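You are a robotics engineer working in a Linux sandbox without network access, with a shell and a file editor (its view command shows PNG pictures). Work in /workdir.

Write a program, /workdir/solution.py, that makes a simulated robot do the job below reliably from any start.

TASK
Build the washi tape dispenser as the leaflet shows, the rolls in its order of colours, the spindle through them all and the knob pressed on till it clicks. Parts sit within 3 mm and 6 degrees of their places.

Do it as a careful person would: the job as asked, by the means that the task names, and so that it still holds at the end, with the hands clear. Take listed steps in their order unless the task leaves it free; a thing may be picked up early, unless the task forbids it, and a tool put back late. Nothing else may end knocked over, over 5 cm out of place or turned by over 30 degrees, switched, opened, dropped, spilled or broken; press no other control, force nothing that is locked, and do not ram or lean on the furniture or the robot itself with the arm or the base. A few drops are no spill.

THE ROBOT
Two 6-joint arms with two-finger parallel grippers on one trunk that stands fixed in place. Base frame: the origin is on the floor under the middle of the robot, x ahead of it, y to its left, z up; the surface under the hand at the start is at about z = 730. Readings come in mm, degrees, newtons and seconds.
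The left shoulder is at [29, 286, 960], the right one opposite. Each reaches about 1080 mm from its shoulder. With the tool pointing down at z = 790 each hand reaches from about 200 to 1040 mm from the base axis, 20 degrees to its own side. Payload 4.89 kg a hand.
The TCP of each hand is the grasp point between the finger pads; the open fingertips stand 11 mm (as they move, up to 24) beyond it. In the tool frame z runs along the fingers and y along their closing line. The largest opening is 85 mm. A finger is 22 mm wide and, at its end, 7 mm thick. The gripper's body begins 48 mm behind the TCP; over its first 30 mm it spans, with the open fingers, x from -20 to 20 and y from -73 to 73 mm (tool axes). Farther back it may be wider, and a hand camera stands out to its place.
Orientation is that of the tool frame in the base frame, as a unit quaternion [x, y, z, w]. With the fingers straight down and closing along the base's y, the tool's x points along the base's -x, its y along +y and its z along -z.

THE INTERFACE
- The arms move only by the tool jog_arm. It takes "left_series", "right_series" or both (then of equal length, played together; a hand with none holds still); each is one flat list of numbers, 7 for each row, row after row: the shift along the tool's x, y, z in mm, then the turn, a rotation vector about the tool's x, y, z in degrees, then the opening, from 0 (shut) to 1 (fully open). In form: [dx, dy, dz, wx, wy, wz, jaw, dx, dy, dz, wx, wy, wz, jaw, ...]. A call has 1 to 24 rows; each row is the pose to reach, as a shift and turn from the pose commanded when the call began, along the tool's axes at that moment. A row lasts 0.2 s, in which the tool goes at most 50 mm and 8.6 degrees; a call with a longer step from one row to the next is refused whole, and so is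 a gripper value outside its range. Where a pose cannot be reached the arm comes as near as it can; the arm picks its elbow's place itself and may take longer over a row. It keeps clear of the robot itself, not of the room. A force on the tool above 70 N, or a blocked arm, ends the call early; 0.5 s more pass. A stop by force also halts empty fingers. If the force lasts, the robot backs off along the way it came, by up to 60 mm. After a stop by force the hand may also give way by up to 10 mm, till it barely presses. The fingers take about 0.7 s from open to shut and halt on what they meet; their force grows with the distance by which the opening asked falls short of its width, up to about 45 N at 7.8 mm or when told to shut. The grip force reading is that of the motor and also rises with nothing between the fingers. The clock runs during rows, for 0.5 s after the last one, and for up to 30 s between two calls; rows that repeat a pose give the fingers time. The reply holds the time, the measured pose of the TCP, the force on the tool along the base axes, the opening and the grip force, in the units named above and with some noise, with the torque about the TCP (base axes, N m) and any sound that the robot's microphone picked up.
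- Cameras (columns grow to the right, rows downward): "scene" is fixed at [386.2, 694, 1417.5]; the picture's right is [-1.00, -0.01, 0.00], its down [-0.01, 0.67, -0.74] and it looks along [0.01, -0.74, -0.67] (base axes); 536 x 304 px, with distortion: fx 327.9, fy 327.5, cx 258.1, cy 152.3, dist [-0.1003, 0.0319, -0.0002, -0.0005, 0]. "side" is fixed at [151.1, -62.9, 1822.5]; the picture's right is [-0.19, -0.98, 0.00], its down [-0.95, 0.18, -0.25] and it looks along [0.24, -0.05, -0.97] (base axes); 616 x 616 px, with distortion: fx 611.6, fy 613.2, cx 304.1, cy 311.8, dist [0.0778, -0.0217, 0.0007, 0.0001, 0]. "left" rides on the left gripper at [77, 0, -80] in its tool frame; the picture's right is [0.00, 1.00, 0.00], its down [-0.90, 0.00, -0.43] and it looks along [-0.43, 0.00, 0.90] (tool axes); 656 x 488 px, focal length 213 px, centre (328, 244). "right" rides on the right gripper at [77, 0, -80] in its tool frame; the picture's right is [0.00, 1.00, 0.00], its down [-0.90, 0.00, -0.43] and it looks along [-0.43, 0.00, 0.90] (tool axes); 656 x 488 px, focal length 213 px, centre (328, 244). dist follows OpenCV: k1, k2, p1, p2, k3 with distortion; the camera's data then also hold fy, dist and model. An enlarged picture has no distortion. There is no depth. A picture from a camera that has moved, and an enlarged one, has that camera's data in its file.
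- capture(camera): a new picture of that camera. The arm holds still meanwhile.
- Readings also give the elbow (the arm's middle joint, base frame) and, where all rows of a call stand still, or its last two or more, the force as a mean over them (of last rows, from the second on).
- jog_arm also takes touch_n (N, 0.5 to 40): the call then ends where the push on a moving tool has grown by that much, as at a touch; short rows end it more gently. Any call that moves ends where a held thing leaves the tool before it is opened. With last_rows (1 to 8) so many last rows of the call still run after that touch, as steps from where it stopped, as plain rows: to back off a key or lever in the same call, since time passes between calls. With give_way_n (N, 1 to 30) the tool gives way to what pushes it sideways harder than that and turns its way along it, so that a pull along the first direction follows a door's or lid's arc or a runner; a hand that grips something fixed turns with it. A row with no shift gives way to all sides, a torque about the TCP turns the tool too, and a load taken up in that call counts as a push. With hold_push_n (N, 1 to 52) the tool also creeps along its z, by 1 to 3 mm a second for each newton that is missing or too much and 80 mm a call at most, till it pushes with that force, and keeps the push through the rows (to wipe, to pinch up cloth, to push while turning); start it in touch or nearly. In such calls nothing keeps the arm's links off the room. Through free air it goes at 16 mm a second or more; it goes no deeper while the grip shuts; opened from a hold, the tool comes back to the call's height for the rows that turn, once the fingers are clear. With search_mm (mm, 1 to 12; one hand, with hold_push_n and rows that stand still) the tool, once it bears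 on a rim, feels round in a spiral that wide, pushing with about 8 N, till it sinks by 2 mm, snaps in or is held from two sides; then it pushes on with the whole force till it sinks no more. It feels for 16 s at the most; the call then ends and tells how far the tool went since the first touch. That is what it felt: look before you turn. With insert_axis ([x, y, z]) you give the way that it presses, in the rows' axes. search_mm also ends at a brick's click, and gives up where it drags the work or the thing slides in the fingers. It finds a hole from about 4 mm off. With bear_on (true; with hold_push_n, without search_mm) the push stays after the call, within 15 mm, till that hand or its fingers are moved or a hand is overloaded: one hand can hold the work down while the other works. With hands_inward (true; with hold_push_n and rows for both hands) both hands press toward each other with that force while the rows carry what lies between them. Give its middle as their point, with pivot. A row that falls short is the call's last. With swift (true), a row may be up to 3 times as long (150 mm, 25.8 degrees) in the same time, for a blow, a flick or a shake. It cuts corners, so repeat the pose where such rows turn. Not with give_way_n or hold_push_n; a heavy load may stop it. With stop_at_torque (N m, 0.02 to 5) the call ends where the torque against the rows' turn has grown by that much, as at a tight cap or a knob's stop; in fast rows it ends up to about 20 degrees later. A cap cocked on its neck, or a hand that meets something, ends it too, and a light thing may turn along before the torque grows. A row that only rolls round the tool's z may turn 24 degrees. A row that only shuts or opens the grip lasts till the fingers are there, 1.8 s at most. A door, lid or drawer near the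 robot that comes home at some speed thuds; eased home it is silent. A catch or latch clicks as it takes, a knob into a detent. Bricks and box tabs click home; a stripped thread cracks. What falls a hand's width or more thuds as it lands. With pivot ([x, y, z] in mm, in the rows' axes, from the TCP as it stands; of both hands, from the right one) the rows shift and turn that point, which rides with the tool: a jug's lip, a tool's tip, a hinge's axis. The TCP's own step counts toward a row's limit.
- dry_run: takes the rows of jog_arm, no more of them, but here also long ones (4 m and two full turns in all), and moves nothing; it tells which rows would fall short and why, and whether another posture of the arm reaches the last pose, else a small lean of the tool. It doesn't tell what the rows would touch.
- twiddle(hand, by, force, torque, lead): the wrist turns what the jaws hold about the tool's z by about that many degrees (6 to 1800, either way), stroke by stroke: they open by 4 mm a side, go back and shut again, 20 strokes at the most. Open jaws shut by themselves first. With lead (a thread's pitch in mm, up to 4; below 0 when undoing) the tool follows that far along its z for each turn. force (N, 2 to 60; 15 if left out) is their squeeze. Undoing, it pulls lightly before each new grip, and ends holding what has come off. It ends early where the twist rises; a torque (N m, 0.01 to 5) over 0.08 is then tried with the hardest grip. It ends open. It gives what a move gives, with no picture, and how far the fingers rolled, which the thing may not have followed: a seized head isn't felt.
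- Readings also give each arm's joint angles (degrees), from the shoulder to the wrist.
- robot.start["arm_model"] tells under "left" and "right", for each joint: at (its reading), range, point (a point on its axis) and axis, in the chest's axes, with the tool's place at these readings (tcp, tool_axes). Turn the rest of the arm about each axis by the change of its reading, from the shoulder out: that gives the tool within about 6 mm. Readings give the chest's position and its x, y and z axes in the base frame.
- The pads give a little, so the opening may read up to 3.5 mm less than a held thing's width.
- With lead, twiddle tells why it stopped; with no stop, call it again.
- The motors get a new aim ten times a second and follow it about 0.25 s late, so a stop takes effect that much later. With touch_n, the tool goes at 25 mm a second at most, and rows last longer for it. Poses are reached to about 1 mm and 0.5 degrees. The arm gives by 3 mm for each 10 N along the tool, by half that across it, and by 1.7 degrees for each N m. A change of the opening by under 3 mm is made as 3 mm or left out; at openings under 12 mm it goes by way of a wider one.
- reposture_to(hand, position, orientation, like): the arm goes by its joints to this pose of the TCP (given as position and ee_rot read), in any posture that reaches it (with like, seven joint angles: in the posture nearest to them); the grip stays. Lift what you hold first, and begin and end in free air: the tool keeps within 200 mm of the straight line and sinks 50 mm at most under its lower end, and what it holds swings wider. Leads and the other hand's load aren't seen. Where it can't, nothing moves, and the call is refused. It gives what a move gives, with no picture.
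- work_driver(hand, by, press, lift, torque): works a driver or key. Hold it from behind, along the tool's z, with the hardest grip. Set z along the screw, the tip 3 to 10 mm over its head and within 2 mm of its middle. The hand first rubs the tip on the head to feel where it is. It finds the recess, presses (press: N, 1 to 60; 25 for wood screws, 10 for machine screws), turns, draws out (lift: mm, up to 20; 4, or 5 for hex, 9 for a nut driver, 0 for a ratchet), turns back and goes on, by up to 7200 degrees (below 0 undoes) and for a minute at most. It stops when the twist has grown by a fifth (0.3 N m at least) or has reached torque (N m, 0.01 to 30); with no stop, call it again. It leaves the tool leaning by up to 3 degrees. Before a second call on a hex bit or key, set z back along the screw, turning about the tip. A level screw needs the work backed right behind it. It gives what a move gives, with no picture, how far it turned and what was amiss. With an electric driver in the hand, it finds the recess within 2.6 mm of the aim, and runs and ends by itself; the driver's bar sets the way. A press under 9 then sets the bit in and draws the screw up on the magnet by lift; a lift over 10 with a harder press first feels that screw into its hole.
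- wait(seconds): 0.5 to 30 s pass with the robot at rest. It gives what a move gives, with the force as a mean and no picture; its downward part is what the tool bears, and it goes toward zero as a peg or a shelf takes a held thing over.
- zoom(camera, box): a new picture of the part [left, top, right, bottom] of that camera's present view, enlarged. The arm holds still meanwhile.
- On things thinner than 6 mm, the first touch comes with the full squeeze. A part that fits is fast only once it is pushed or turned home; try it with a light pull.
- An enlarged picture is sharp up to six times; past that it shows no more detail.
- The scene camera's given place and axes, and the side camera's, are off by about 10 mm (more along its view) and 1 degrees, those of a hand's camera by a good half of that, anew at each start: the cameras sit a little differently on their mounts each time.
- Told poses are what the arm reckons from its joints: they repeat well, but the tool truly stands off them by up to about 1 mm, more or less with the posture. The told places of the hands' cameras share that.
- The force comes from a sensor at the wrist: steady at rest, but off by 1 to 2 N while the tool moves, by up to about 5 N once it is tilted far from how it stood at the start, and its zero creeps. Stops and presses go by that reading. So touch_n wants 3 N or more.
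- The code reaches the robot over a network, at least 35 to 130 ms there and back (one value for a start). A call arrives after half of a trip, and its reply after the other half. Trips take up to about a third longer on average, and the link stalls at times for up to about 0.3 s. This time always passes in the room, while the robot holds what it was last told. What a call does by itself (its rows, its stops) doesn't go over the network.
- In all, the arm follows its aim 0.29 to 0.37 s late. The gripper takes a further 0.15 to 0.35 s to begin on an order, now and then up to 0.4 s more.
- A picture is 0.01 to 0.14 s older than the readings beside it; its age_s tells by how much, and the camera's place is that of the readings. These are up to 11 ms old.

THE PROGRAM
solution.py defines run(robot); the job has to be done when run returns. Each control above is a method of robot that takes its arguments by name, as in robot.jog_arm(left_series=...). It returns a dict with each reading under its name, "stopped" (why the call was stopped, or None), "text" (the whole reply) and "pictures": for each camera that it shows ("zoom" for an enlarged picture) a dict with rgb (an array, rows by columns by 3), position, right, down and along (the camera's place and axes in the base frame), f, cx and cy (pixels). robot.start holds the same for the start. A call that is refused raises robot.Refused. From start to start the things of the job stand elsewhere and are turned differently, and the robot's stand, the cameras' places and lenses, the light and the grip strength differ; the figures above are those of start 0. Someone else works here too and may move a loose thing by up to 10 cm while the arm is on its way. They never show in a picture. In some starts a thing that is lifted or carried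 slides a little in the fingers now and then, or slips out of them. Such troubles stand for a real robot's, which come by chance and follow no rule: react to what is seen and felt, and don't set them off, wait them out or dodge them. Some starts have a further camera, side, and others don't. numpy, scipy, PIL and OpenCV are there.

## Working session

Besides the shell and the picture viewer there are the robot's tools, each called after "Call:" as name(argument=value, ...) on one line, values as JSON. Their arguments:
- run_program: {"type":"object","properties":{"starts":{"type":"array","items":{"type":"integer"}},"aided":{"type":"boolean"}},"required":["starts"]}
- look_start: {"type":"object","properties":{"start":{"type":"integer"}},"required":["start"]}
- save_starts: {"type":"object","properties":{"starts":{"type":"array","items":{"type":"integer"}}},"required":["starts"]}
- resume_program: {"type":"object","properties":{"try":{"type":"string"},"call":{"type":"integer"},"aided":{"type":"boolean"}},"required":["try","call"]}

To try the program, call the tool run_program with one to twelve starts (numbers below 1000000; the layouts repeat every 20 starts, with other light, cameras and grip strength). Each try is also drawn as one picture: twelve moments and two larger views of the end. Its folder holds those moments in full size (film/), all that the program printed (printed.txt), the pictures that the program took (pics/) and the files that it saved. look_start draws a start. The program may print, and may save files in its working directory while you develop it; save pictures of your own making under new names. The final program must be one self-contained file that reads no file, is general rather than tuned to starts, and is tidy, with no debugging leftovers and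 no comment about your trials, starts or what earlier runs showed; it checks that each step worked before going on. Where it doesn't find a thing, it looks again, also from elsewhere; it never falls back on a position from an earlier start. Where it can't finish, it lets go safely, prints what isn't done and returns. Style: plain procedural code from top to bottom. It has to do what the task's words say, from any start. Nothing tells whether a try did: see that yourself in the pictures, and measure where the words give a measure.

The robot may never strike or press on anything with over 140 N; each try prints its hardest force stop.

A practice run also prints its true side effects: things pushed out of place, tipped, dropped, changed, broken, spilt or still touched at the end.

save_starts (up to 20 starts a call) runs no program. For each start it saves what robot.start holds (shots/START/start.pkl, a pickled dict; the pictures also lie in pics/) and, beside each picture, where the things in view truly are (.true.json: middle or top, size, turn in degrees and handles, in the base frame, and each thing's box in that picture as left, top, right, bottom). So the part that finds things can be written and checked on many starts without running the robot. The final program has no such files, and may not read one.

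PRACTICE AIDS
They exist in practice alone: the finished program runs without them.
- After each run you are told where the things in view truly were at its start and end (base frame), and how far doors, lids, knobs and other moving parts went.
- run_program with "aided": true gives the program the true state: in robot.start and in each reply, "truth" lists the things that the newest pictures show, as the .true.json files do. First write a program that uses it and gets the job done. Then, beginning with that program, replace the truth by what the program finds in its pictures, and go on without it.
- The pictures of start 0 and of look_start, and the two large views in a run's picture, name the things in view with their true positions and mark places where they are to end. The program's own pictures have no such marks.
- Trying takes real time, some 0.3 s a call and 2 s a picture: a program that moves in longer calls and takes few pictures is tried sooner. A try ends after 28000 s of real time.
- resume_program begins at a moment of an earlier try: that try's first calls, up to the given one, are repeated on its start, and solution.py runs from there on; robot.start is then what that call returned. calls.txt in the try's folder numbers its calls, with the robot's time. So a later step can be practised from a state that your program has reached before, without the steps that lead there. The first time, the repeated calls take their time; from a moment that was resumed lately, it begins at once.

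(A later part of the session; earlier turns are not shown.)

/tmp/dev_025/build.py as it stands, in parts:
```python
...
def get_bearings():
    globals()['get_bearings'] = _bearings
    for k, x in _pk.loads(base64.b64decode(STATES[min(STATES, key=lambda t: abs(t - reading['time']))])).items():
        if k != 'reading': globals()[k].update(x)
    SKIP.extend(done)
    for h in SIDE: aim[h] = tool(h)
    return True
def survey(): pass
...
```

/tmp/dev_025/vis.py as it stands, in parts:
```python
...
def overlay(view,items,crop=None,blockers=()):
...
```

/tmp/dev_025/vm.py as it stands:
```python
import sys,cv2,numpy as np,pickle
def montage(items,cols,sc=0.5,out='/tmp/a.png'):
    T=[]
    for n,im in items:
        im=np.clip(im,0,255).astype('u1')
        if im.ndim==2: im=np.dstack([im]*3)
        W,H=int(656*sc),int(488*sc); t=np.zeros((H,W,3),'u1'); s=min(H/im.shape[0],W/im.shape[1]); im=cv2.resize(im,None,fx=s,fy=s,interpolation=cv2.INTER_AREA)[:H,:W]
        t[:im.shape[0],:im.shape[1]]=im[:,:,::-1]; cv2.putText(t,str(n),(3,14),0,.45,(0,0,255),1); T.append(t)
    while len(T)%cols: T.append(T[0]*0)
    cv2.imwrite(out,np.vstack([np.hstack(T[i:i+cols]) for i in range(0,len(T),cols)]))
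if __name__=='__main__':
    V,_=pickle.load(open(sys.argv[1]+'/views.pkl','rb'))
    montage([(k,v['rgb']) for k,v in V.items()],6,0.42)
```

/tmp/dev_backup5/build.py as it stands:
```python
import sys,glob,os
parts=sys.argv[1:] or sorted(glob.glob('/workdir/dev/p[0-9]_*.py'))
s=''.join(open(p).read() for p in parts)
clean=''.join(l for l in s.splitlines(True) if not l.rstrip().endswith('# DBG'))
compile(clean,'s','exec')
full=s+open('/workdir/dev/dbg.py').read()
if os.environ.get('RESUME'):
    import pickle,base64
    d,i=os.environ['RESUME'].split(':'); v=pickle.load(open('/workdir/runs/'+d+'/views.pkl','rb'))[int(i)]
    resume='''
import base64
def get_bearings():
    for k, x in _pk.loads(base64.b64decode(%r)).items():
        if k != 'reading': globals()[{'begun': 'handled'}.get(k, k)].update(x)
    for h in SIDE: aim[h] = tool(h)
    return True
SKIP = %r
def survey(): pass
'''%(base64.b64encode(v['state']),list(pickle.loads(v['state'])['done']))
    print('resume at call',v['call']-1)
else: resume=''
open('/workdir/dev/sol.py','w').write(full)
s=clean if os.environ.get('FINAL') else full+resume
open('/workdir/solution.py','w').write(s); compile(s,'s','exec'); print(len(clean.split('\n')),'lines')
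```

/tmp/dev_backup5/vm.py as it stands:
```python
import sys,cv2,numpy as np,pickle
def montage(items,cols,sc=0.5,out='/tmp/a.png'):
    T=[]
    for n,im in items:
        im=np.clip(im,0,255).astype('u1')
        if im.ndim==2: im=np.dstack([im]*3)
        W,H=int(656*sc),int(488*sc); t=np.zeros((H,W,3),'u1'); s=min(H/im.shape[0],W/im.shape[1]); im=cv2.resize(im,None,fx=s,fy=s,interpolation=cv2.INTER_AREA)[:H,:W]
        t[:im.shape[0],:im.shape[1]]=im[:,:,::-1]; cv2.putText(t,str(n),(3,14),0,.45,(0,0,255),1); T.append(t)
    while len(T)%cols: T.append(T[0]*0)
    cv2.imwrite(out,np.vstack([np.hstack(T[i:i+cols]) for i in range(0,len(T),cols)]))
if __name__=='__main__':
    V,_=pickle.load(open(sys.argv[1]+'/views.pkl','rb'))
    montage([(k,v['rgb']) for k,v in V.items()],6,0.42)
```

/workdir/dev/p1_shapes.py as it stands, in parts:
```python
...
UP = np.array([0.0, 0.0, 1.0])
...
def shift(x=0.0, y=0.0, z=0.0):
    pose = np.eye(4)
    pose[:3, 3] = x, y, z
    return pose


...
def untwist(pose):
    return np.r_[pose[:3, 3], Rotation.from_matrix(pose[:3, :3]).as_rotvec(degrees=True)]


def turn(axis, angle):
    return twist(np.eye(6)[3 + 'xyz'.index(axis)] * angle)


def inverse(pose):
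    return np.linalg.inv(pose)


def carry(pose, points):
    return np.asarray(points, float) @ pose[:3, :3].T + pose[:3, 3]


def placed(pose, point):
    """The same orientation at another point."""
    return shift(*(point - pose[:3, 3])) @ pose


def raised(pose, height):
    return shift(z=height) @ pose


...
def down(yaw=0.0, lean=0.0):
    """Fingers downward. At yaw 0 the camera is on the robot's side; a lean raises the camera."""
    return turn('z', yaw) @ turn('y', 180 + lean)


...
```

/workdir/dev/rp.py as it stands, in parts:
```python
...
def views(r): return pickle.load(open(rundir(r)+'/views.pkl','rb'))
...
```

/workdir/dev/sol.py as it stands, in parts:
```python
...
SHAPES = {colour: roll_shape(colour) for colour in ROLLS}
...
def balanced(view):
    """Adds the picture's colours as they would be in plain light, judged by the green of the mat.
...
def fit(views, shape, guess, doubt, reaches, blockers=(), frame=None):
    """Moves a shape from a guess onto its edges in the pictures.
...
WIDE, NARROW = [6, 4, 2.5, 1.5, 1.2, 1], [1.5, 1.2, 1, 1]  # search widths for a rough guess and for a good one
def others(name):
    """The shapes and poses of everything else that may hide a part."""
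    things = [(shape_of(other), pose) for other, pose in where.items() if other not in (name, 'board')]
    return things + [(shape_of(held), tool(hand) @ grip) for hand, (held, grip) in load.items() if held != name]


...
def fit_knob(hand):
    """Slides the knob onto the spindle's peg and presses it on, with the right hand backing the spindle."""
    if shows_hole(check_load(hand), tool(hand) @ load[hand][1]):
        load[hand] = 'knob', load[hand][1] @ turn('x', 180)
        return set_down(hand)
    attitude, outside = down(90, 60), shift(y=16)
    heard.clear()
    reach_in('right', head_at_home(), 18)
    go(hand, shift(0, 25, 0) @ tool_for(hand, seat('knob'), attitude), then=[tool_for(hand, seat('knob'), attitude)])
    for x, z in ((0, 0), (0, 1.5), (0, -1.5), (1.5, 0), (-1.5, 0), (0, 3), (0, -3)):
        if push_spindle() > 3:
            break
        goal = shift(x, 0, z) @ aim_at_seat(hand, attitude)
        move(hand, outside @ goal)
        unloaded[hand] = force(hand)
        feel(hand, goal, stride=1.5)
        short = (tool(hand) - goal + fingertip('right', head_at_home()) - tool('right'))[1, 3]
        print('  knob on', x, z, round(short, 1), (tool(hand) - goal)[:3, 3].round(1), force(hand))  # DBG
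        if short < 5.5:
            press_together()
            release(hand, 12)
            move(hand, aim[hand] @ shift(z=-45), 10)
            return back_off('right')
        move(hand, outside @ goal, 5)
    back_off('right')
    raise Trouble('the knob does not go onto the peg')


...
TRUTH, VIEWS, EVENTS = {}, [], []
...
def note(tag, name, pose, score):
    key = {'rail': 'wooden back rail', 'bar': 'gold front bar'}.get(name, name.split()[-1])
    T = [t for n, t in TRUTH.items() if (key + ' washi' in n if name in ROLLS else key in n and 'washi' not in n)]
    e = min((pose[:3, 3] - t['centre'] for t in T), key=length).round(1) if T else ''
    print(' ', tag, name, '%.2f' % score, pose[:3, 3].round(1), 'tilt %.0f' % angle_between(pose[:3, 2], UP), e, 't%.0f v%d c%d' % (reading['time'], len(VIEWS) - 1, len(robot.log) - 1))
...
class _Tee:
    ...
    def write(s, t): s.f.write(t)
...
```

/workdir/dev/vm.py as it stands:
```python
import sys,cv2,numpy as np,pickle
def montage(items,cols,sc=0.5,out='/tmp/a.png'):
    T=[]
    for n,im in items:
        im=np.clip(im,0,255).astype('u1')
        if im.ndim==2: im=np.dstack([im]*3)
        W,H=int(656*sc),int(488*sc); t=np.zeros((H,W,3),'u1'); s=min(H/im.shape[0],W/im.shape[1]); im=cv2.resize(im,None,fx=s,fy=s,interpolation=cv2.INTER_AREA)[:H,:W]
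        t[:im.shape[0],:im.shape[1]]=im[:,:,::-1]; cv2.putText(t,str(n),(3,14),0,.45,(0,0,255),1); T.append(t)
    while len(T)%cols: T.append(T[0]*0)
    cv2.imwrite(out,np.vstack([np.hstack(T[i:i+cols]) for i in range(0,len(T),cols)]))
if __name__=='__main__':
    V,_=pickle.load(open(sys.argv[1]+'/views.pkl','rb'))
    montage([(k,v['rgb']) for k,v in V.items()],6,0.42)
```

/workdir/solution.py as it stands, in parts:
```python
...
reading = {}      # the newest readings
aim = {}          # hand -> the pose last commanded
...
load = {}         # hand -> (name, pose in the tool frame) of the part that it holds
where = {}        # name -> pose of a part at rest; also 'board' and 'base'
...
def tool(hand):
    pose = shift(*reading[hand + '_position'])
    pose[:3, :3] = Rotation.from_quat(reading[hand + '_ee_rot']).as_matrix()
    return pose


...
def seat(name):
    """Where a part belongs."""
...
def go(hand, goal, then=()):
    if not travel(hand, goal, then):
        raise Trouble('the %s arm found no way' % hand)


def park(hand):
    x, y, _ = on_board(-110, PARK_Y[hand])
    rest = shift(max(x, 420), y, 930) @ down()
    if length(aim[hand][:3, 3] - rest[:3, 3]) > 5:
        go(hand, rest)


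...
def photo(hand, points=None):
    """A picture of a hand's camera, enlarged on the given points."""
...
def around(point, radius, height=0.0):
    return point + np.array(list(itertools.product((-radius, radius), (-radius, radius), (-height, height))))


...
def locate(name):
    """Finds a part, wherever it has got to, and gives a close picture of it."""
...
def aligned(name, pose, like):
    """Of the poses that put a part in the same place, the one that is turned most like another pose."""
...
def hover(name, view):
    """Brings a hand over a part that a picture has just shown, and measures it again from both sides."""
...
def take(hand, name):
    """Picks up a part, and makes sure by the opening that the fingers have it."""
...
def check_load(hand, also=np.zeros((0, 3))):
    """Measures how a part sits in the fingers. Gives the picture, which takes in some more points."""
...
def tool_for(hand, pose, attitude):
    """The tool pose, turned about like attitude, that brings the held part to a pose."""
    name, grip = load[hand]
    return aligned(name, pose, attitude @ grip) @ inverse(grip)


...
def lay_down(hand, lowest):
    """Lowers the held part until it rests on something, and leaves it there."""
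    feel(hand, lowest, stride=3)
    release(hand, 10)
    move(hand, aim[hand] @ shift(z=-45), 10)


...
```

```bash
cd /workdir; cat dev/p4_fit.py; grep -n "spindle" dev/p1_shapes.py; cat dev/vis.py
```

```text
# ---------------------------------------------------------------- fitting shapes to pictures

RAY_STEPS = np.r_[1:12:1.0, 12:40:2.0, 40:150:4.0]


def in_sight(view, points, blockers):
    """Which points lie in the picture with nothing between them and the camera."""
    pixels = project(view, points)
    seen = ((pixels > 4) & (pixels < np.array(view['rgb'].shape[1::-1]) - 5)).all(1)
    rays = view['pose'][:3, 3] - points
    steps = points[:, None] + rays[:, None] * np.minimum(RAY_STEPS / length(rays)[:, None], 0.9)[..., None]
    fingers = [(FINGER, view['tool'] @ pose, 85, 1.0) for pose in finger_poses(view['width'])]
    solids = [(shape['prisms'], pose, shape['radius'], -0.1) for shape, pose in blockers]
    for prisms, pose, radius, margin in fingers + [(PALM['prisms'][:1], view['tool'], 110, 0)] + solids:
        near = (length(steps - pose[:3, 3]) < radius) & seen[:, None]
        seen[np.nonzero(near)[0][gap(prisms, carry(inverse(pose), steps[near])) < margin]] = False
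    return seen


def thinned(mask, most):
    index = np.flatnonzero(mask)
    return index[np.random.default_rng(0).permutation(len(index))[:most]]


def facing(shape, normals, sight, least=0.0):
    """Which faces show their colour to the camera. The sides of the shiny bar only mirror what is around."""
    return ((normals * sight).sum(1) > least * length(sight)) & ((normals[:, 2] > 0.4) | (shape is not SHAPES['bar']))


def seen_edges(view, shape, pose, blockers):
    """The edge samples in sight, and which of them outline a patch of one colour."""
    point = carry(pose, shape['edges'][:, 0])
    first, second = (shape['edges'][:, i] @ pose[:3, :3].T for i in (2, 3))
    sight = view['pose'][:3, 3] - point
    facing_first, facing_second = facing(shape, first, sight), facing(shape, second, sight)
    outline = np.where(shape['seam'], facing_second, facing_first != facing_second)
    crease = facing_first & facing_second & ((first * second).sum(1) < 0.85)
    index = thinned(outline | crease, 700)
    index = index[in_sight(view, (point + 0.4 * (first + second))[index], blockers + [(shape, pose)])]
    return index, outline[index]


def edge_lines(view, shape, pose, index):
    """For edge samples: the pixel, the outward normal in the picture and the pixels to a millimetre."""
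    edges = shape['edges'][index]
    point = carry(pose, edges[:, 0])
    pixel = project(view, point)
    along = project(view, point + edges[:, 1] @ pose[:3, :3].T) - pixel
    normal = along[:, ::-1] * [1, -1] / (length(along)[:, None] + 1e-9)
    outward = np.where(shape['seam'][index, None], edges[:, 2], edges[:, 2] + edges[:, 3])
    normal *= np.sign(((project(view, point + outward @ pose[:3, :3].T) - pixel) * normal).sum(1))[:, None]
    return pixel, normal, view['f'] / carry(inverse(view['pose']), point)[:, 2].clip(20)


def profiles(image, pixel, normal, offsets):
    lines = pixel[:, None] + offsets[..., None] * normal[:, None]
    return sum(sample(image, lines + k * normal[:, None, ::-1] * [1, -1]) for k in (-1.5, 0, 1.5)) / 3


def edge_offsets(view, shape, pose, index, reach, by_colour):
    """Searches across each edge sample for the edge in the picture. Gives the offset in mm and its strength."""
    pixel, normal, scale = edge_lines(view, shape, pose, index)
    step = max(0.4 / np.median(scale), reach / 14)
    blur = max(1.0 / np.median(scale), 0.9 * by_colour) / step
    count = int(reach / step + 2.5 * blur) + 1
    offsets = np.arange(-count, count + 1) * step
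    if by_colour:
        level = np.zeros((len(index), len(offsets)))
        for colour in set(shape['edge_colours'][index]):
            own = shape['edge_colours'][index] == colour
            level[own] = profiles(likeness(view, colour), pixel[own], normal[own], offsets * scale[own, None])
        strength = (-2.5 * blur * gaussian_filter1d(level, blur, axis=1, order=1, mode='nearest')).clip(0)
    else:
        level = np.sqrt(profiles(view['image'], pixel, normal, offsets * scale[:, None]))
        strength = length(2.5 * blur * gaussian_filter1d(level, blur, axis=1, order=1, mode='nearest'))
        strength = strength / (strength + 0.06)
    before, middle, after = strength[:, :-2], strength[:, 1:-1], strength[:, 2:]
    peaks = middle * (middle > before) * (middle >= after) * np.exp(-(offsets[1:-1] / reach) ** 2)
    best = np.arange(len(index)), peaks.argmax(1)
    bend = np.minimum(before[best] - 2 * middle[best] + after[best], -1e-9)
    found = offsets[1:-1][best[1]] + step * (0.5 * (before[best] - after[best]) / bend).clip(-0.5, 0.5)
    return found, middle[best] * (peaks[best] > 0), normal, scale


def fit(views, shape, guess, doubt, reaches, blockers=(), frame=None):
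    """Moves a shape from a guess onto its edges in the pictures.

    doubt is how far it may be off along and about the axes of frame (its own, if left out).
    reaches are the search widths, round by round; the wide rounds go by colour, the narrow ones by contrast.
    """
    frame = placed(guess if frame is None else frame, guess[:3, 3])
    doubt, change, sights = np.maximum(doubt, 1e-3), np.zeros(6), None

    def posed(step):
        return frame @ twist(step) @ inverse(frame) @ guess

    for count, reach in enumerate(reaches):
        pose, by_colour = posed(change), reach > 1.5
        if count % 2 == 0:
            sights = [seen_edges(view, shape, pose, list(blockers)) for view in views]
        slopes, offsets, weights = [], [], []
        for view, (index, outline) in zip(views, sights):
            index = index[outline] if by_colour else index
            if len(index) > 5:
                found, strength, normal, scale = edge_offsets(view, shape, pose, index, reach, by_colour)
                moved = [project(view, carry(posed(change + 0.1 * unit), shape['edges'][index, 0]))
                         for unit in np.r_[np.zeros((1, 6)), np.eye(6)]]
                slopes.append(((np.array(moved[1:]) - moved[0]) * normal).sum(2).T / scale[:, None] / 0.1)
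                offsets.append(found)
                weights.append(strength ** 2)
        if not slopes:
            break
        slopes, offsets, weights, step = np.vstack(slopes), np.hstack(offsets), np.hstack(weights), np.zeros(6)
        for tolerance in reach * np.array([1, 0.6, 0.35, 0.25, 0.2]):
            weight = weights / (1 + ((offsets - slopes @ step) / tolerance) ** 2) ** 2 / (4 if by_colour else 1)
            step = np.linalg.solve(slopes.T * weight @ slopes + np.diag(doubt ** -2.0),
                                   slopes.T @ (weight * offsets) - change / doubt ** 2)
        change += step
    return posed(change)


def painted(view, shape, pose, blockers):
    """The share of a shape's faces in sight that show the right colour. On the shiny bar, glare counts too."""
    point, normal = carry(pose, shape['faces'][:, 0]), shape['faces'][:, 1] @ pose[:3, :3].T
    index = thinned(facing(shape, normal, view['pose'][:3, 3] - point, 0.2), 400)
    index = index[in_sight(view, (point + 0.5 * normal)[index], list(blockers) + [(shape, pose)])]
    if len(index) < 10:
        return 0.0
    pixels, colours = project(view, point[index]), shape['face_colours'][index]
    shown = sum(sample(likeness(view, colour), pixels) * (colours == colour) for colour in set(colours))
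    return np.maximum(shown, 0.85 * (colours == 'gold') * sample(view['glare'], pixels)).mean()


def agreement(view, shape, pose, blockers=()):
    """How well a pose matches a picture, from 0 to 1: the share of right colours times that of edges found."""
    index, outline = seen_edges(view, shape, pose, list(blockers))
    if outline.sum() < 10:
        return 0.0
    found, strength, _, scale = edge_offsets(view, shape, pose, index[outline], 1.2, False)
    edged = np.mean((2 * strength).clip(0, 1) * np.exp(-(found / np.maximum(0.8, 1.2 / scale)) ** 2))
    return painted(view, shape, pose, blockers) * edged


1:"""Builds the washi tape dispenser: cheeks, rolls, spindle, knob, back rail and front bar.
193:# The board's frame lies on the mat under the middle of the dispenser's base, with y along the spindle.
202:SHAPES['spindle'] = solid(4, prism('red', 'z', -91, -77.6, ring(17)), prism('wood', 'z', -77.6, 81.5, ring(12)),
import sys; sys.path.insert(0,'/workdir/dev')
import numpy as np, cv2, sol
from vm import montage
def overlay(view,items,crop=None,blockers=()):
    im=view['rgb'].astype('u1').copy(); S=2; im=cv2.resize(im,None,fx=S,fy=S); allp=[]
    for shape,pose in items:
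        idx,out=sol.seen_edges(view,shape,pose,list(blockers)); p=(sol.project(view,sol.carry(pose,shape['edges'][idx,0]))+.5)*S-.5
        allp.append((sol.project(view,sol.carry(pose,shape['edges'][:,0]))+.5)*S)
        for q,o in zip(p,out): cv2.circle(im,(int(round(q[0])),int(round(q[1]))),1,(255,0,0) if o else (0,0,255),-1)
    if crop is not None and allp:
        p=np.vstack(allp); lo=(p.min(0)-crop).clip(0).astype(int); hi=(p.max(0)+crop).astype(int)
        c=im[lo[1]:hi[1],lo[0]:hi[0]]
        if c.size>100: im=c
    return im
```

```bash
cd /workdir; grep -h "^  fed" runs/0{2,3}*/trace.txt | awk '{s=$4; b=(s<3)?"<3":(s<12)?"3-12":(s<30)?"12-30":(s<90)?"30-90":">90"; c[b]++} END{for(k in c) print k, c[k]}'; for f in runs/0{2,3}*/trace.txt; do n=$(grep -c "^  fed" $f); if [ $n -gt 1 ]; then echo $f $(grep "^  fed" $f | awk '{printf "(%s,%s):%s ", $2,$3,$4}'); fi; done; sed -n 200,204p dev/p1_shapes.py
cat > /tmp/extra.py <<'EOF'
def _run(interface):
    global robot
    robot = interface
    reading.update(robot.start)
    get_bearings(); survey()
    hand, name = 'right', 'spindle'
    rng = np.random.default_rng(int(sum(robot.start['left_position'])))
    rest = where['board'] @ shift(130, 4, 18) @ turn('x', -90)
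    for trial in range(5):
        view = locate(name); hover(name, view)
        note('rest', name, where[name], 0); print('  off rest', untwist(inverse(rest) @ aligned(name, where[name], rest)).round(1))
        true = placed(aligned(name, rest, where[name]), where[name][:3, 3] * [1, 1, 0] + [0, 0, 756])
        dy, dz, dp = (0, 0, 0) if trial == 0 else (rng.uniform(-2, 2), rng.uniform(-1, 3), rng.uniform(-4, 4))
        pivot = shift(*carry(true, [0, 0, -56]))
        where[name] = shift(0, dy, dz) @ pivot @ turn('x', dp) @ inverse(pivot) @ true
        believed = where[name]
        take(hand, name)
        grip = load[hand][1]
        true_grip = grip @ inverse(believed) @ true
        go(hand, tool_for(hand, seat('spindle') @ shift(z=-182) @ shift(0, 0, 0), down(-90, 30)) if 0 else raised(tool_for(hand, seat('spindle') @ shift(z=-182), down(-90, 30)), 6))
        pose = tool(hand) @ grip
        for z in (75, 5, -80):
            photo(hand, around(carry(pose, [0, 0, z]), 24, 10))
        check_load(hand, around(seat(name)[:3, 3] - 20 * UP, 55))
        VIEWS[-1].update(true_grip=true_grip, prior=grip, got=load[hand][1], pert=(dy, dz, dp))
        load[hand] = name, true_grip
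        put = tool_for(hand, rest, aim[hand])
        go(hand, raised(put, 35), then=[put])
        lay_down(hand, raised(put, -6))
        where[name] = rest
    park(hand)
EOF
EXTRA="$(cat /tmp/extra.py)" python3 dev/build.py
```

```text
12-30 13
30-90 2
<3 67
>90 5
runs/021_start2/trace.txt (0,1):38.7 (0,2.5):20.8 (0,-0.5):26.3 (1.5,1):22.3 (-1.5,1):25.9 (0,4):1.2
runs/025_start45/trace.txt (0,1):96.3 (0,2.5):68.5 (0,-0.5):16.5 (1.5,1):17.4 (-1.5,1):0.0
runs/027_start8/trace.txt (0,1):101.4 (0,2.5):101.0 (0,-0.5):27.1 (1.5,1):28.9 (-1.5,1):29.7 (0,4):28.5 (0,-2):16.8 (0,1):0.0
runs/029_start8/trace.txt (0,1):97.6 (0,2.5):97.4 (0,-0.5):15.4 (1.5,1):17.3 (-1.5,1):0.0
SHAPES['rail'], SHAPES['bar'] = bar_shape('brown'), bar_shape('gold')
SHAPES['knob'] = solid(2.5, prism('red', 'z', -8, 8, ring(17)))
SHAPES['spindle'] = solid(4, prism('red', 'z', -91, -77.6, ring(17)), prism('wood', 'z', -77.6, 81.5, ring(12)),
                          prism('wood', 'z', 81.5, 92.6, ring(6)))
CHEEK = mirrored([(26, 0), (28, 2), (28, 10), (44, 10), (44, 50), (39.7, 50), (38.5, 48.8), (38.5, 40), (27.5, 40),
1765 lines
```

Call:
run_program(starts=[1,3,6,10], aided=true)

```text
start 1: the program ran to its end; ended at 242 s after 162 calls; force stops 0; side effects: none; picture: runs/045_start1/film.png
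truly, at the start (base frame, mm): white cheek middle [820.0, 250.0, 766.0], turned 0.0 degrees; white cheek middle [740.0, 250.0, 766.0], turned 0.0 degrees; pink washi roll middle [710.0, 56.0, 745.0], turned 5.0 degrees; orange washi roll middle [666.0, -325.0, 743.0], turned 116.0 degrees; yellow washi roll middle [870.0, -363.0, 745.0], turned 102.0 degrees; green washi roll middle [726.0, -19.0, 745.0], turned 15.0 degrees; teal washi roll middle [763.0, -121.0, 745.0], turned 131.0 degrees; blue washi roll middle [668.0, -134.0, 744.0], turned -9.0 degrees; purple washi roll middle [893.0, -288.0, 745.0], turned -7.0 degrees; wooden spindle middle [945.0, 34.0, 756.0], turned -86.0 degrees; gold front bar middle [938.0, 229.0, 751.0], turned 125.0 degrees; wooden back rail middle [773.0, 417.0, 744.0], turned -98.0 degrees; red end knob middle [681.0, 126.0, 746.0], turned 161.0 degrees
truly, at the end (base frame, mm): white cheek middle [820.0, 250.0, 766.0], turned 0.0 degrees; white cheek middle [740.0, 250.0, 766.0], turned 0.0 degrees; pink washi roll middle [710.0, 56.0, 745.0], turned 5.0 degrees; orange washi roll middle [666.0, -325.0, 743.0], turned 116.0 degrees; yellow washi roll middle [870.0, -363.0, 745.0], turned 102.0 degrees; green washi roll middle [726.0, -19.0, 745.0], turned 15.0 degrees; teal washi roll middle [763.0, -121.0, 745.0], turned 131.0 degrees; blue washi roll middle [668.0, -134.0, 744.0], turned -9.0 degrees; purple washi roll middle [893.0, -288.0, 745.0], turned -7.0 degrees; wooden spindle middle [945.0, 34.0, 756.0], turned 0.0 degrees; gold front bar middle [938.0, 229.0, 751.0], turned 125.0 degrees; wooden back rail middle [773.0, 417.0, 744.0], turned -98.0 degrees; red end knob middle [681.0, 126.0, 746.0], turned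 161.0 degrees; shut purple tin middle [950.0, 530.0, 740.0], turned -78.0 degrees; red ribbon reel middle [950.0, -470.0, 739.0], turned -90.0 degrees; shut orange tin middle [1008.0, 592.0, 740.0], turned -110.0 degrees

start 3: the program ran to its end; ended at 234 s after 158 calls; force stops 0; side effects: none; picture: runs/045_start3/film.png
truly, at the start (base frame, mm): white cheek middle [370.0, 50.0, 766.0], turned 0.0 degrees; white cheek middle [290.0, 50.0, 766.0], turned 0.0 degrees; pink washi roll middle [232.0, -513.0, 745.0], turned -144.0 degrees; orange washi roll middle [229.0, -31.0, 745.0], turned 47.0 degrees; yellow washi roll middle [522.0, -324.0, 745.0], turned 173.0 degrees; green washi roll middle [308.0, -358.0, 745.0], turned -166.0 degrees; teal washi roll middle [318.0, -581.0, 743.0], turned -13.0 degrees; blue washi roll middle [425.0, -496.0, 745.0], turned 99.0 degrees; purple washi roll middle [255.0, -228.0, 745.0], turned -125.0 degrees; wooden spindle middle [495.0, -166.0, 756.0], turned -87.0 degrees; gold front bar middle [343.0, 224.0, 744.0], turned -19.0 degrees; wooden back rail middle [517.0, 161.0, 744.0], turned 110.0 degrees; red end knob middle [241.0, -109.0, 746.0], turned 92.0 degrees; red ribbon reel middle [500.0, -670.0, 739.0], turned -90.0 degrees; blue ribbon reel middle [595.0, -665.0, 739.0], turned -90.0 degrees; white ribbon reel middle [552.0, -732.0, 739.0], turned -90.0 degrees
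truly, at the end (base frame, mm): white cheek middle [370.0, 50.0, 766.0], turned 0.0 degrees; white cheek middle [290.0, 50.0, 766.0], turned 0.0 degrees; pink washi roll middle [232.0, -513.0, 745.0], turned -144.0 degrees; orange washi roll middle [229.0, -31.0, 745.0], turned 47.0 degrees; yellow washi roll middle [522.0, -324.0, 745.0], turned 173.0 degrees; green washi roll middle [308.0, -358.0, 745.0], turned -166.0 degrees; teal washi roll middle [318.0, -581.0, 743.0], turned -13.0 degrees; blue washi roll middle [425.0, -496.0, 745.0], turned 99.0 degrees; purple washi roll middle [255.0, -228.0, 745.0], turned -125.0 degrees; wooden spindle middle [495.0, -164.0, 756.0], turned -180.0 degrees; gold front bar middle [343.0, 224.0, 744.0], turned -19.0 degrees; wooden back rail middle [517.0, 161.0, 744.0], turned 110.0 degrees; red end knob middle [241.0, -109.0, 746.0], turned 92.0 degrees; shut purple tin middle [500.0, 330.0, 740.0], turned -78.0 degrees; red ribbon reel middle [500.0, -670.0, 739.0], turned -90.0 degrees; shut orange tin middle [558.0, 392.0, 740.0], turned -110.0 degrees

start 6: the program ran to its end; ended at 230 s after 158 calls; force stops 0; side effects: none; picture: runs/045_start6/film.png
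truly, at the start (base frame, mm): white cheek middle [720.0, 250.0, 766.0], turned 0.0 degrees; white cheek middle [640.0, 250.0, 766.0], turned 0.0 degrees; pink washi roll middle [885.0, -282.0, 745.0], turned 0.0 degrees; orange washi roll middle [587.0, 125.0, 745.0], turned -170.0 degrees; yellow washi roll middle [799.0, -113.0, 745.0], turned -104.0 degrees; green washi roll middle [617.0, -65.0, 745.0], turned -174.0 degrees; teal washi roll middle [589.0, -375.0, 744.0], turned 152.0 degrees; blue washi roll middle [755.0, -339.0, 745.0], turned -32.0 degrees; purple washi roll middle [666.0, -352.0, 745.0], turned 101.0 degrees; wooden spindle middle [845.0, 34.0, 756.0], turned -85.0 degrees; gold front bar middle [805.0, 275.0, 751.0], turned -90.0 degrees; wooden back rail middle [770.0, 421.0, 744.0], turned 13.0 degrees; red end knob middle [600.0, 55.0, 746.0], turned -128.0 degrees; dispenser base middle [715.0, 30.0, 752.0], turned -90.0 degrees; green project board middle [735.0, 30.0, 738.0], turned -90.0 degrees; red ribbon reel middle [850.0, -470.0, 739.0], turned -90.0 degrees
truly, at the end (base frame, mm): white cheek middle [720.0, 250.0, 766.0], turned 0.0 degrees; white cheek middle [640.0, 250.0, 766.0], turned 0.0 degrees; pink washi roll middle [885.0, -282.0, 745.0], turned 0.0 degrees; orange washi roll middle [587.0, 125.0, 745.0], turned -170.0 degrees; yellow washi roll middle [799.0, -113.0, 745.0], turned -104.0 degrees; green washi roll middle [617.0, -65.0, 745.0], turned -174.0 degrees; teal washi roll middle [589.0, -375.0, 744.0], turned 152.0 degrees; blue washi roll middle [755.0, -339.0, 745.0], turned -32.0 degrees; purple washi roll middle [666.0, -352.0, 745.0], turned 101.0 degrees; wooden spindle middle [845.0,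 35.0, 756.0], turned -180.0 degrees; gold front bar middle [805.0, 275.0, 751.0], turned -90.0 degrees; wooden back rail middle [770.0, 421.0, 744.0], turned 13.0 degrees; red end knob middle [600.0, 55.0, 746.0], turned -128.0 degrees; shut purple tin middle [850.0, 530.0, 740.0], turned -78.0 degrees; red ribbon reel middle [850.0, -470.0, 739.0], turned -90.0 degrees; shut orange tin middle [908.0, 592.0, 740.0], turned -110.0 degrees

start 10: the program ran to its end; ended at 229 s after 158 calls; force stops 0; side effects: none; picture: runs/045_start10/film.png
truly, at the start (base frame, mm): white cheek middle [370.0, 250.0, 766.0], turned 0.0 degrees; white cheek middle [290.0, 250.0, 766.0], turned 0.0 degrees; pink washi roll middle [219.0, -230.0, 744.0], turned 98.0 degrees; orange washi roll middle [509.0, -311.0, 745.0], turned 81.0 degrees; yellow washi roll middle [239.0, -360.0, 745.0], turned 58.0 degrees; green washi roll middle [370.0, -320.0, 745.0], turned -17.0 degrees; teal washi roll middle [522.0, -113.0, 745.0], turned -24.0 degrees; blue washi roll middle [459.0, -157.0, 745.0], turned -94.0 degrees; purple washi roll middle [366.0, -240.0, 745.0], turned 77.0 degrees; wooden spindle middle [495.0, 34.0, 756.0], turned -85.0 degrees; gold front bar middle [455.0, 275.0, 751.0], turned -90.0 degrees; wooden back rail middle [334.0, 417.0, 744.0], turned 63.0 degrees; red end knob middle [450.0, 414.0, 746.0], turned 18.0 degrees; dispenser leaflet middle [700.0, 54.0, 863.0], turned -83.0 degrees; shut green tin middle [607.0, 525.0, 740.0], turned -85.0 degrees; shut purple tin middle [500.0, 530.0, 740.0], turned -78.0 degrees
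truly, at the end (base frame, mm): white cheek middle [370.0, 250.0, 766.0], turned 0.0 degrees; white cheek middle [290.0, 250.0, 766.0], turned 0.0 degrees; pink washi roll middle [219.0, -230.0, 744.0], turned 98.0 degrees; orange washi roll middle [509.0, -311.0, 745.0], turned 81.0 degrees; yellow washi roll middle [239.0, -360.0, 745.0], turned 58.0 degrees; green washi roll middle [370.0, -320.0, 745.0], turned -17.0 degrees; teal washi roll middle [522.0, -113.0, 745.0], turned -24.0 degrees; blue washi roll middle [459.0, -157.0, 745.0], turned -94.0 degrees; purple washi roll middle [366.0, -240.0, 745.0], turned 77.0 degrees; wooden spindle middle [495.0, 35.0, 756.0], turned 0.0 degrees; gold front bar middle [455.0, 275.0, 751.0], turned -90.0 degrees; wooden back rail middle [334.0, 417.0, 744.0], turned 63.0 degrees; red end knob middle [450.0, 414.0, 746.0], turned 18.0 degrees; shut purple tin middle [500.0, 530.0, 740.0], turned -78.0 degrees; red ribbon reel middle [500.0, -470.0, 739.0], turned -90.0 degrees; shut orange tin middle [558.0, 592.0, 740.0], turned -110.0 degrees
```

```bash
cd /workdir; cp dev/final_043.py solution.py
```

```text
(no output)
```

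```bash
cd /workdir; grep -h "off rest" runs/045_start*/trace.txt | head -20; cat dev/rp.py | head -30; cat > /tmp/g.py <<'EOF'
import sys,glob,pickle,os
sys.path.insert(0,'/workdir/dev')
import numpy as np, cv2
import sol as S
from sol import *
np.set_printoptions(suppress=True, linewidth=200)
def restore(v):
    st=pickle.loads(v['state'])
    for k,x in st.items():
        getattr(S,k).clear(); getattr(S,k).update(x)
    v=dict(v); v['rgb']=cv2.imdecode(np.frombuffer(v['png'],'u1'),1); return balanced(v)
def err(v,pose):
    t=v['tool']@v['true_grip']
    tip=carry(pose,[0,0,85])-carry(t,[0,0,85]); rear=carry(pose,[0,0,-40])-carry(t,[0,0,-40])
    return np.array([tip[0],tip[1],tip[2],rear[2],np.degrees(np.arcsin(pose[2,2])-np.arcsin(t[2,2]))])
if __name__=='__main__':
  E={}
  for d in sorted(glob.glob('/workdir/runs/045*')):
    V=pickle.load(open(d+'/views.pkl','rb'))
    for i,v in enumerate(V):
        if 'true_grip' not in v: continue
        zs=[restore(u) for u in V[i-3:i]]; v=restore(v); sh=SHAPES['spindle']; bl=others('spindle')
        got=v['tool']@v['got']
        r={'now':got}
        for k,vs in (('zoom',zs),('all',zs+[v])):
            r[k]=fit(vs,sh,got,[4,1,4,1,6,1],WIDE[2:],bl,v['tool'])
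        r['narrow']=fit(zs,sh,got,[4,1,4,1,6,1],NARROW,bl,v['tool'])
        for k in r: E.setdefault(k,[]).append(err(v,r[k]))
        print(d[-7:],np.round(v['pert'],1),[round(z['f']) for z in zs],*[(k,err(v,p).round(1)) for k,p in r.items() if k!='all'])
  for k,e in E.items(): print(k,'mean',np.mean(e,0).round(2),'sd',np.std(e,0).round(2))
EOF
python3 /tmp/g.py | sed 's/array//g'
```

```text
  off rest [ 1.  -0.8 -0.5 -0.3  0.2 -0. ]
  off rest [ 1.  -0.3 -0.6 -0.2  0.1 -0. ]
  off rest [ 1.  -0.1 -0.5 -0.   0.1 -0. ]
  off rest [ 0.9 -0.4  0.2 -0.1  0.1  0. ]
  off rest [ 0.8 -0.7 -0.  -0.1 -0.  -0. ]
  off rest [ 0.9 -0.3 -1.  -0.3 -0.1  0. ]
  off rest [ 1.2  1.  -0.9  0.5 -0.  -0. ]
  off rest [ 1.1  1.1 -0.   0.4 -0.1  0. ]
  off rest [ 1.1  0.3  0.9  0.1 -0.1 -0. ]
  off rest [ 1.  -0.1 -0.3 -0.1 -0.   0. ]
  off rest [-0.5 -0.4 -1.  -0.3  0.1 -0. ]
  off rest [-0.2  0.1 -1.5  0.1  0.  -0. ]
  off rest [-0.6 -0.3  0.3  0.2  0.1 -0. ]
  off rest [-0.3  0.9 -0.2  0.6  0.   0. ]
  off rest [-0.6  0.3  0.3  0.3  0.  -0. ]
  off rest [-0.6  0.3 -1.1 -0.   0.   0. ]
  off rest [-0.3  0.3 -1.1  1.1 -0.  -0. ]
  off rest [-0.6  0.9  1.1  0.7 -0.  -0. ]
  off rest [-0.5  0.6 -0.3  0.9 -0.  -0. ]
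  off rest [-0.6 -0.   0.9 -0.   0.   0. ]
import sys; sys.path.insert(0,'/workdir/dev')
import pickle, glob, numpy as np, cv2, sol
from vis import overlay, montage
from sol import *
def rundir(r): return r if '/' in str(r) else sorted(glob.glob('/workdir/runs/*_start%s'%r))[-1]
def views(r): return pickle.load(open(rundir(r)+'/views.pkl','rb'))
def restore(v):
    st=pickle.loads(v['state'])
    for k,x in st.items():
        g=getattr(sol,{'begun':'handled'}.get(k,k)); g.clear(); g.update(dict.fromkeys(x,0) if isinstance(g,dict) and isinstance(x,set) else x)
    v['rgb']=cv2.imdecode(np.frombuffer(v['png'],'u1'),1)
    return balanced(v)
def state_after(V,i):
    return pickle.loads(V[min(i+1,len(V)-1)]['state'])
if __name__=='__main__':
    V=views(sys.argv[1]); it=[]
    if len(sys.argv)==2: print(' '.join('%d:%s'%(i,v['tag'].split('<')[-1]) for i,v in enumerate(V))); sys.exit()
    for i in map(int,sys.argv[2:]):
        v=restore(V[i]); st=state_after(V,i)
        items=[(shape_of(n),p) for n,p in st['where'].items() if n!='board']+[(shape_of(n),sol.tool(h)@g) for h,(n,g) in st['load'].items() if h in sol.load]
        it.append(('%d %s'%(i,v['tag']),overlay(v,items,blockers=items)))
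    n=len(it); montage(it,min(n,2 if n<=4 else 3),1.2 if n<=2 else 1.0 if n<=4 else 0.75)
_start1 [0 0 0] [1019, 1136, 980] ('now', ([ 0.1, -1.3,  0.4,  0.4, -0. ])) ('zoom', ([ 0.5, -1. ,  0. ,  1. , -0.5])) ('narrow', ([ 0.5, -1. ,  0. ,  1. , -0.5]))
_start1 [0.7 2.  3.2] [1012, 1130, 971] ('now', ([ 1.4,  1.8, -2.1,  1.9, -1.9])) ('zoom', ([ 1.2,  1.7, -2.5,  1.9, -2. ])) ('narrow', ([ 1.2,  1.8, -2.6,  2. , -2.1]))
_start1 [ 0.4 -0.4  3.6] [1027, 1142, 990] ('now', ([1.3, 0.8, 7.8, 0.2, 3.5])) ('zoom', ([1.3, 0.8, 4.1, 0.1, 1.8])) ('narrow', ([1.4, 1.2, 7. , 0.9, 2.8]))
_start1 [-0.7  0.1 -2.5] [1027, 1142, 977] ('now', ([-1. , -0.3,  1.2,  0.1,  0.5])) ('zoom', ([-0.8, -0.3,  0.8,  0.2,  0.3])) ('narrow', ([-0.8, -0.3,  0.8,  0.2,  0.3]))
_start1 [-1.4  2.1 -0.2] [1027, 1142, 980] ('now', ([ 0.4, -1.6,  1. ,  1.5, -0.2])) ('zoom', ([ 0.6, -0.3, -0.4, -0.9,  0.2])) ('narrow', ([ 0.5, -1.2,  0.2,  0.6, -0.2]))
start10 [0 0 0] [1009, 1117, 1035] ('now', ([-0.1,  0.2, -0.8, -0.8, -0. ])) ('zoom', ([ 0.1,  0.4, -0.2, -0.1, -0.1])) ('narrow', ([ 0. ,  0.5, -1.2,  0.6, -0.8]))
start10 [1.3 1.5 2.6] [1009, 1126, 1035] ('now', ([-0.3,  1.4,  8.5,  2.8,  2.6])) ('zoom', ([0.4, 2.3, 7.6, 1.3, 2.9])) ('narrow', ([-0.3,  1.2,  8.5,  2. ,  3. ]))
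start10 [0.1 0.  2.2] [1005, 1109, 1027] ('now', ([-0.1,  0.4,  4.8, -0. ,  2.2])) ('zoom', ([-0.2,  1.4,  5.7, -1.2,  3.2])) ('narrow', ([-0.3,  0.2,  4.4, -0.6,  2.3]))
start10 [ 0.2  1.1 -2. ] [1005, 1117, 1035] ('now', ([-1.4,  0.1, -2.2,  2.1, -2. ])) ('zoom', ([-1.3,  0.1, -2. ,  2. , -1.8])) ('narrow', ([-1.3,  0.1, -2. ,  2. , -1.8]))
start10 [0.8 1.3 2.9] [1009, 1117, 1035] ('now', ([-0.3,  1.3,  6.8,  0.5,  2.9])) ('zoom', ([0.2, 1.2, 9. , 0.3, 4. ])) ('narrow', ([-0.1,  1. ,  5.6, -0.1,  2.6]))
_start3 [0 0 0] [977, 1083, 925] ('now', ([ 0.2, -0.8,  0. ,  0. ,  0. ])) ('zoom', ([-0. , -1. ,  0.1, -0.4,  0.2])) ('narrow', ([-0. , -1.1, -0.1, -0.6,  0.2]))
_start3 [0.6 0.8 2.4] [977, 1082, 920] ('now', ([-0.1,  0.1,  6.1,  1. ,  2.4])) ('zoom', ([-0.1,  0.2,  4. ,  1. ,  1.3])) ('narrow', ([0. , 0.5, 5.6, 1.6, 1.8]))
_start3 [-0.2  1.9  1. ] [977, 1083, 920] ('now', ([-0. ,  0.4,  2.8,  0.7,  1. ])) ('zoom', ([-0.2,  0.2, -0.5,  0.1, -0.3])) ('narrow', ([-0.1,  0.1,  2.8,  0.2,  1.2]))
_start3 [1.5 1.2 2.8] [977, 1082, 919] ('now', ([0.1, 0.7, 7.5, 1.5, 2.8])) ('zoom', ([-0.1,  0.9,  4.7,  1.6,  1.4])) ('narrow', ([0.1, 1.1, 6.6, 2.1, 2.1]))
_start3 [-1.2  1.  -3.1] [990, 1091, 925] ('now', ([-0.6,  0.2,  0. , -1. ,  0.4])) ('zoom', ([-0.5,  0.1, -0. , -1.2,  0.6])) ('narrow', ([-0.5,  0.1, -0. , -1.2,  0.6]))
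_start6 [0 0 0] [1050, 1181, 1071] ('now', ([ 1. ,  0.5, -0.1, -0.1,  0. ])) ('zoom', ([ 1.1,  0.2, -0.2, -0.9,  0.3])) ('narrow', ([ 1.1,  0.2, -0.2, -0.9,  0.3]))
_start6 [ 0.1 -0.8  0.3] [1058, 1181, 1082] ('now', ([-0.5,  1.4, -0.1, -0.8,  0.3])) ('zoom', ([-0.5,  1.5, -0.7, -0.2, -0.2])) ('narrow', ([-0.5,  1.5, -0.7, -0.2, -0.2]))
_start6 [-1.4  1.7  3.6] [1066, 1181, 1082] ('now', ([-0.2,  0.9,  8.7,  0.8,  3.6])) ('zoom', ([0.1, 0.9, 3.4, 0.4, 1.4])) ('narrow', ([-0.2,  1.5,  8.1,  1.7,  2.9]))
_start6 [0.7 0.  2.5] [1060, 1181, 1071] ('now', ([-0.3,  0.6, -2. , -0.2, -0.8])) ('zoom', ([-0.3,  1.9, -3.5,  0.8, -2. ])) ('narrow', ([-0.3,  0.6, -2.2,  0.1, -1.1]))
_start6 [1.3 0.1 2.1] [1060, 1184, 1082] ('now', ([-0.3,  1.6, -2.1,  1.2, -1.5])) ('zoom', ([-0.2,  1.6, -2.5,  1.8, -2. ])) ('narrow', ([-0.2,  1.6, -2.5,  1.8, -2. ]))
now mean [-0.04  0.42  2.31  0.6   0.79] sd [0.66 0.89 3.84 0.99 1.71]
zoom mean [0.05 0.65 1.34 0.38 0.44] sd [0.64 0.91 3.41 1.   1.67]
all mean [-0.03  0.83  1.12  0.14  0.45] sd [0.67 1.03 3.23 0.93 1.76]
narrow mean [0.01 0.48 1.91 0.66 0.57] sd [0.65 0.88 3.68 1.06 1.64]
```

```bash
cd /workdir; cat > /tmp/g2.py <<'EOF'
import sys; sys.path.insert(0,'/tmp')
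from g import *
from vis import overlay, montage
it=[]
for d,k in (('045_start1',1),('045_start10',1),('045_start6',3)):
    V=pickle.load(open('/workdir/runs/'+d+'/views.pkl','rb')); L=pickle.load(open('/workdir/runs/'+d+'/log.pkl','rb'))
    i=[i for i,v in enumerate(V) if 'true_grip' in v][k]
    t=V[i]['tool']@V[i]['true_grip']
    print(d,t[:3,3].round(1),np.degrees(np.arcsin(t[2,2])).round(1),[(x['centre'],x['tilt']) for x in L[V[i]['call']][2]['truth'] if 'spindle' in x['name']])
    for j in (i-3,i-1,i):
        it.append((d+' %d'%j,overlay(restore(V[j]),[(SHAPES['spindle'],t)])))
montage(it,3,0.7)
for d in sorted(glob.glob('/workdir/runs/045*')):
    V=pickle.load(open(d+'/views.pkl','rb')); L=pickle.load(open(d+'/log.pkl','rb'))
    for v in V:
        if 'true_grip' in v:
            t=v['tool']@v['true_grip']
            print(d[-7:],np.degrees(np.arcsin(t[2,2])).round(1),[((x['centre']-t[:3,3]).round(1),90-x['tilt']) for x in L[v['call']][2]['truth'] if 'spindle' in x['name']])
EOF
python3 /tmp/g2.py | sed 's/array//g'
```

```text
045_start1 [ 812.8 -156.1  779.5] -3.0 [([813.0, -155.0, 779.0], 93)]
045_start10 [ 363.7 -156.2  780.3] -2.5 [([363.0, -154.0, 780.0], 92)]
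045_start6 [ 715.5 -155.9  784.2] -2.3 [([715.0, -154.0, 783.0], 93)]
_start1 -0.3 [(([-0.7,  0.3,  0.6]), -2)]
_start1 -3.0 [(([ 0.2,  1.1, -0.5]), -3)]
_start1 -3.5 [(([ 0.5,  1.2, -0.1]), -3)]
_start1 2.2 [(([-1. ,  1.5,  1.2]), 2)]
_start1 0.3 [(([ 0.6,  1.1, -0.7]), 0)]
start10 -0.1 [(([-0.6,  1.1,  0.6]), 0)]
start10 -2.5 [(([-0.7,  2.2, -0.3]), -2)]
start10 -2.3 [(([-0.9,  2.3, -0. ]), -2)]
start10 1.8 [(([-1.2,  1.3, -1. ]), 2)]
start10 -2.8 [(([-1.1,  1.4, -0.7]), -3)]
_start3 0.2 [(([ 0.3,  0.9, -0.2]), 0)]
_start3 -2.1 [(([-0. ,  1.9, -0.7]), -2)]
_start3 -1.0 [(([-0.3,  1.9, -0.4]), -1)]
_start3 -2.8 [(([-0.3,  2.1,  0.6]), -3)]
_start3 3.3 [(([-0.3,  1.9,  0.1]), 3)]
_start6 -0.1 [(([ 0.9,  1.7, -0.4]), 0)]
_start6 -0.4 [(([ 0.1,  2.5, -1. ]), -1)]
_start6 -3.5 [(([ 0.1,  1.2, -0.4]), -4)]
_start6 -2.3 [(([-0.5,  1.9, -1.2]), -3)]
_start6 -2.1 [(([-0.3,  0.7, -0.7]), -2)]
```

View /tmp/a.png

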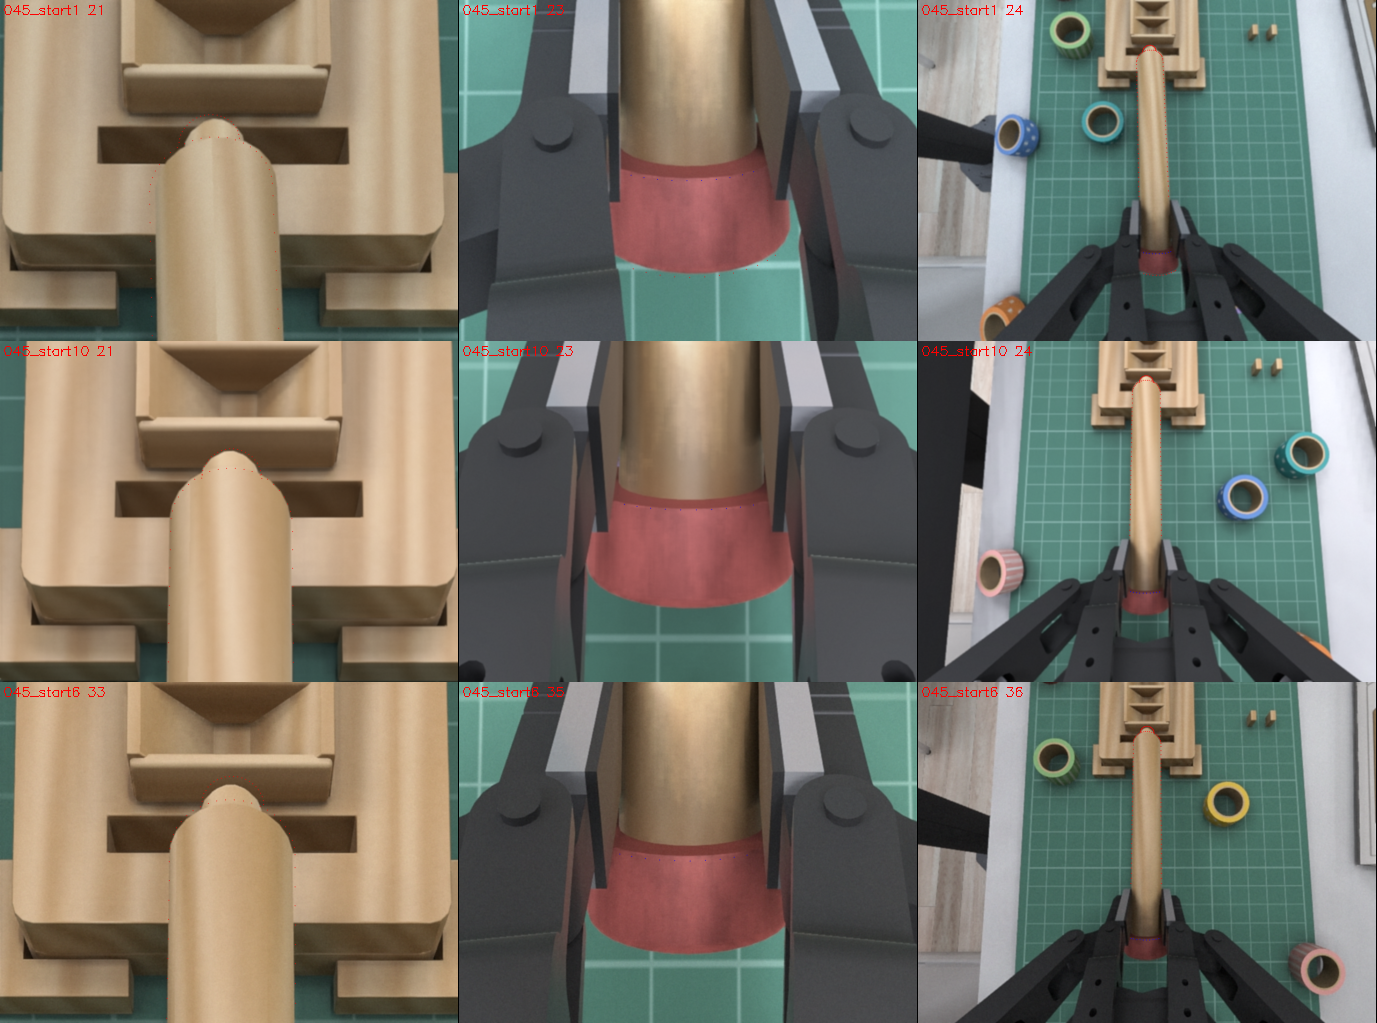

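```bash
cd /workdir; python3 - <<'EOF'
s=open('/tmp/extra.py').read()
i=s.index("        go(hand, tool_for(hand, seat('spindle') @ shift(z=-182) @"); j=s.index('\n',i)
s=s[:i]+"        go(hand, shift(88, 0, 6) @ tool_for(hand, seat('spindle') @ shift(z=-182), down(-90, 30)))"+s[j:]
s=s.replace("check_load(hand, around(seat(name)[:3, 3] - 20 * UP, 55))","check_load(hand)").replace("range(5)","range(6)").replace("rng.uniform(-1, 3), rng.uniform(-4, 4)","rng.uniform(-1, 4), rng.uniform(-3, 6)")
open('/tmp/extra.py','w').write(s)
EOF
EXTRA="$(cat /tmp/extra.py)" python3 dev/build.py
```

```text
1765 lines
```

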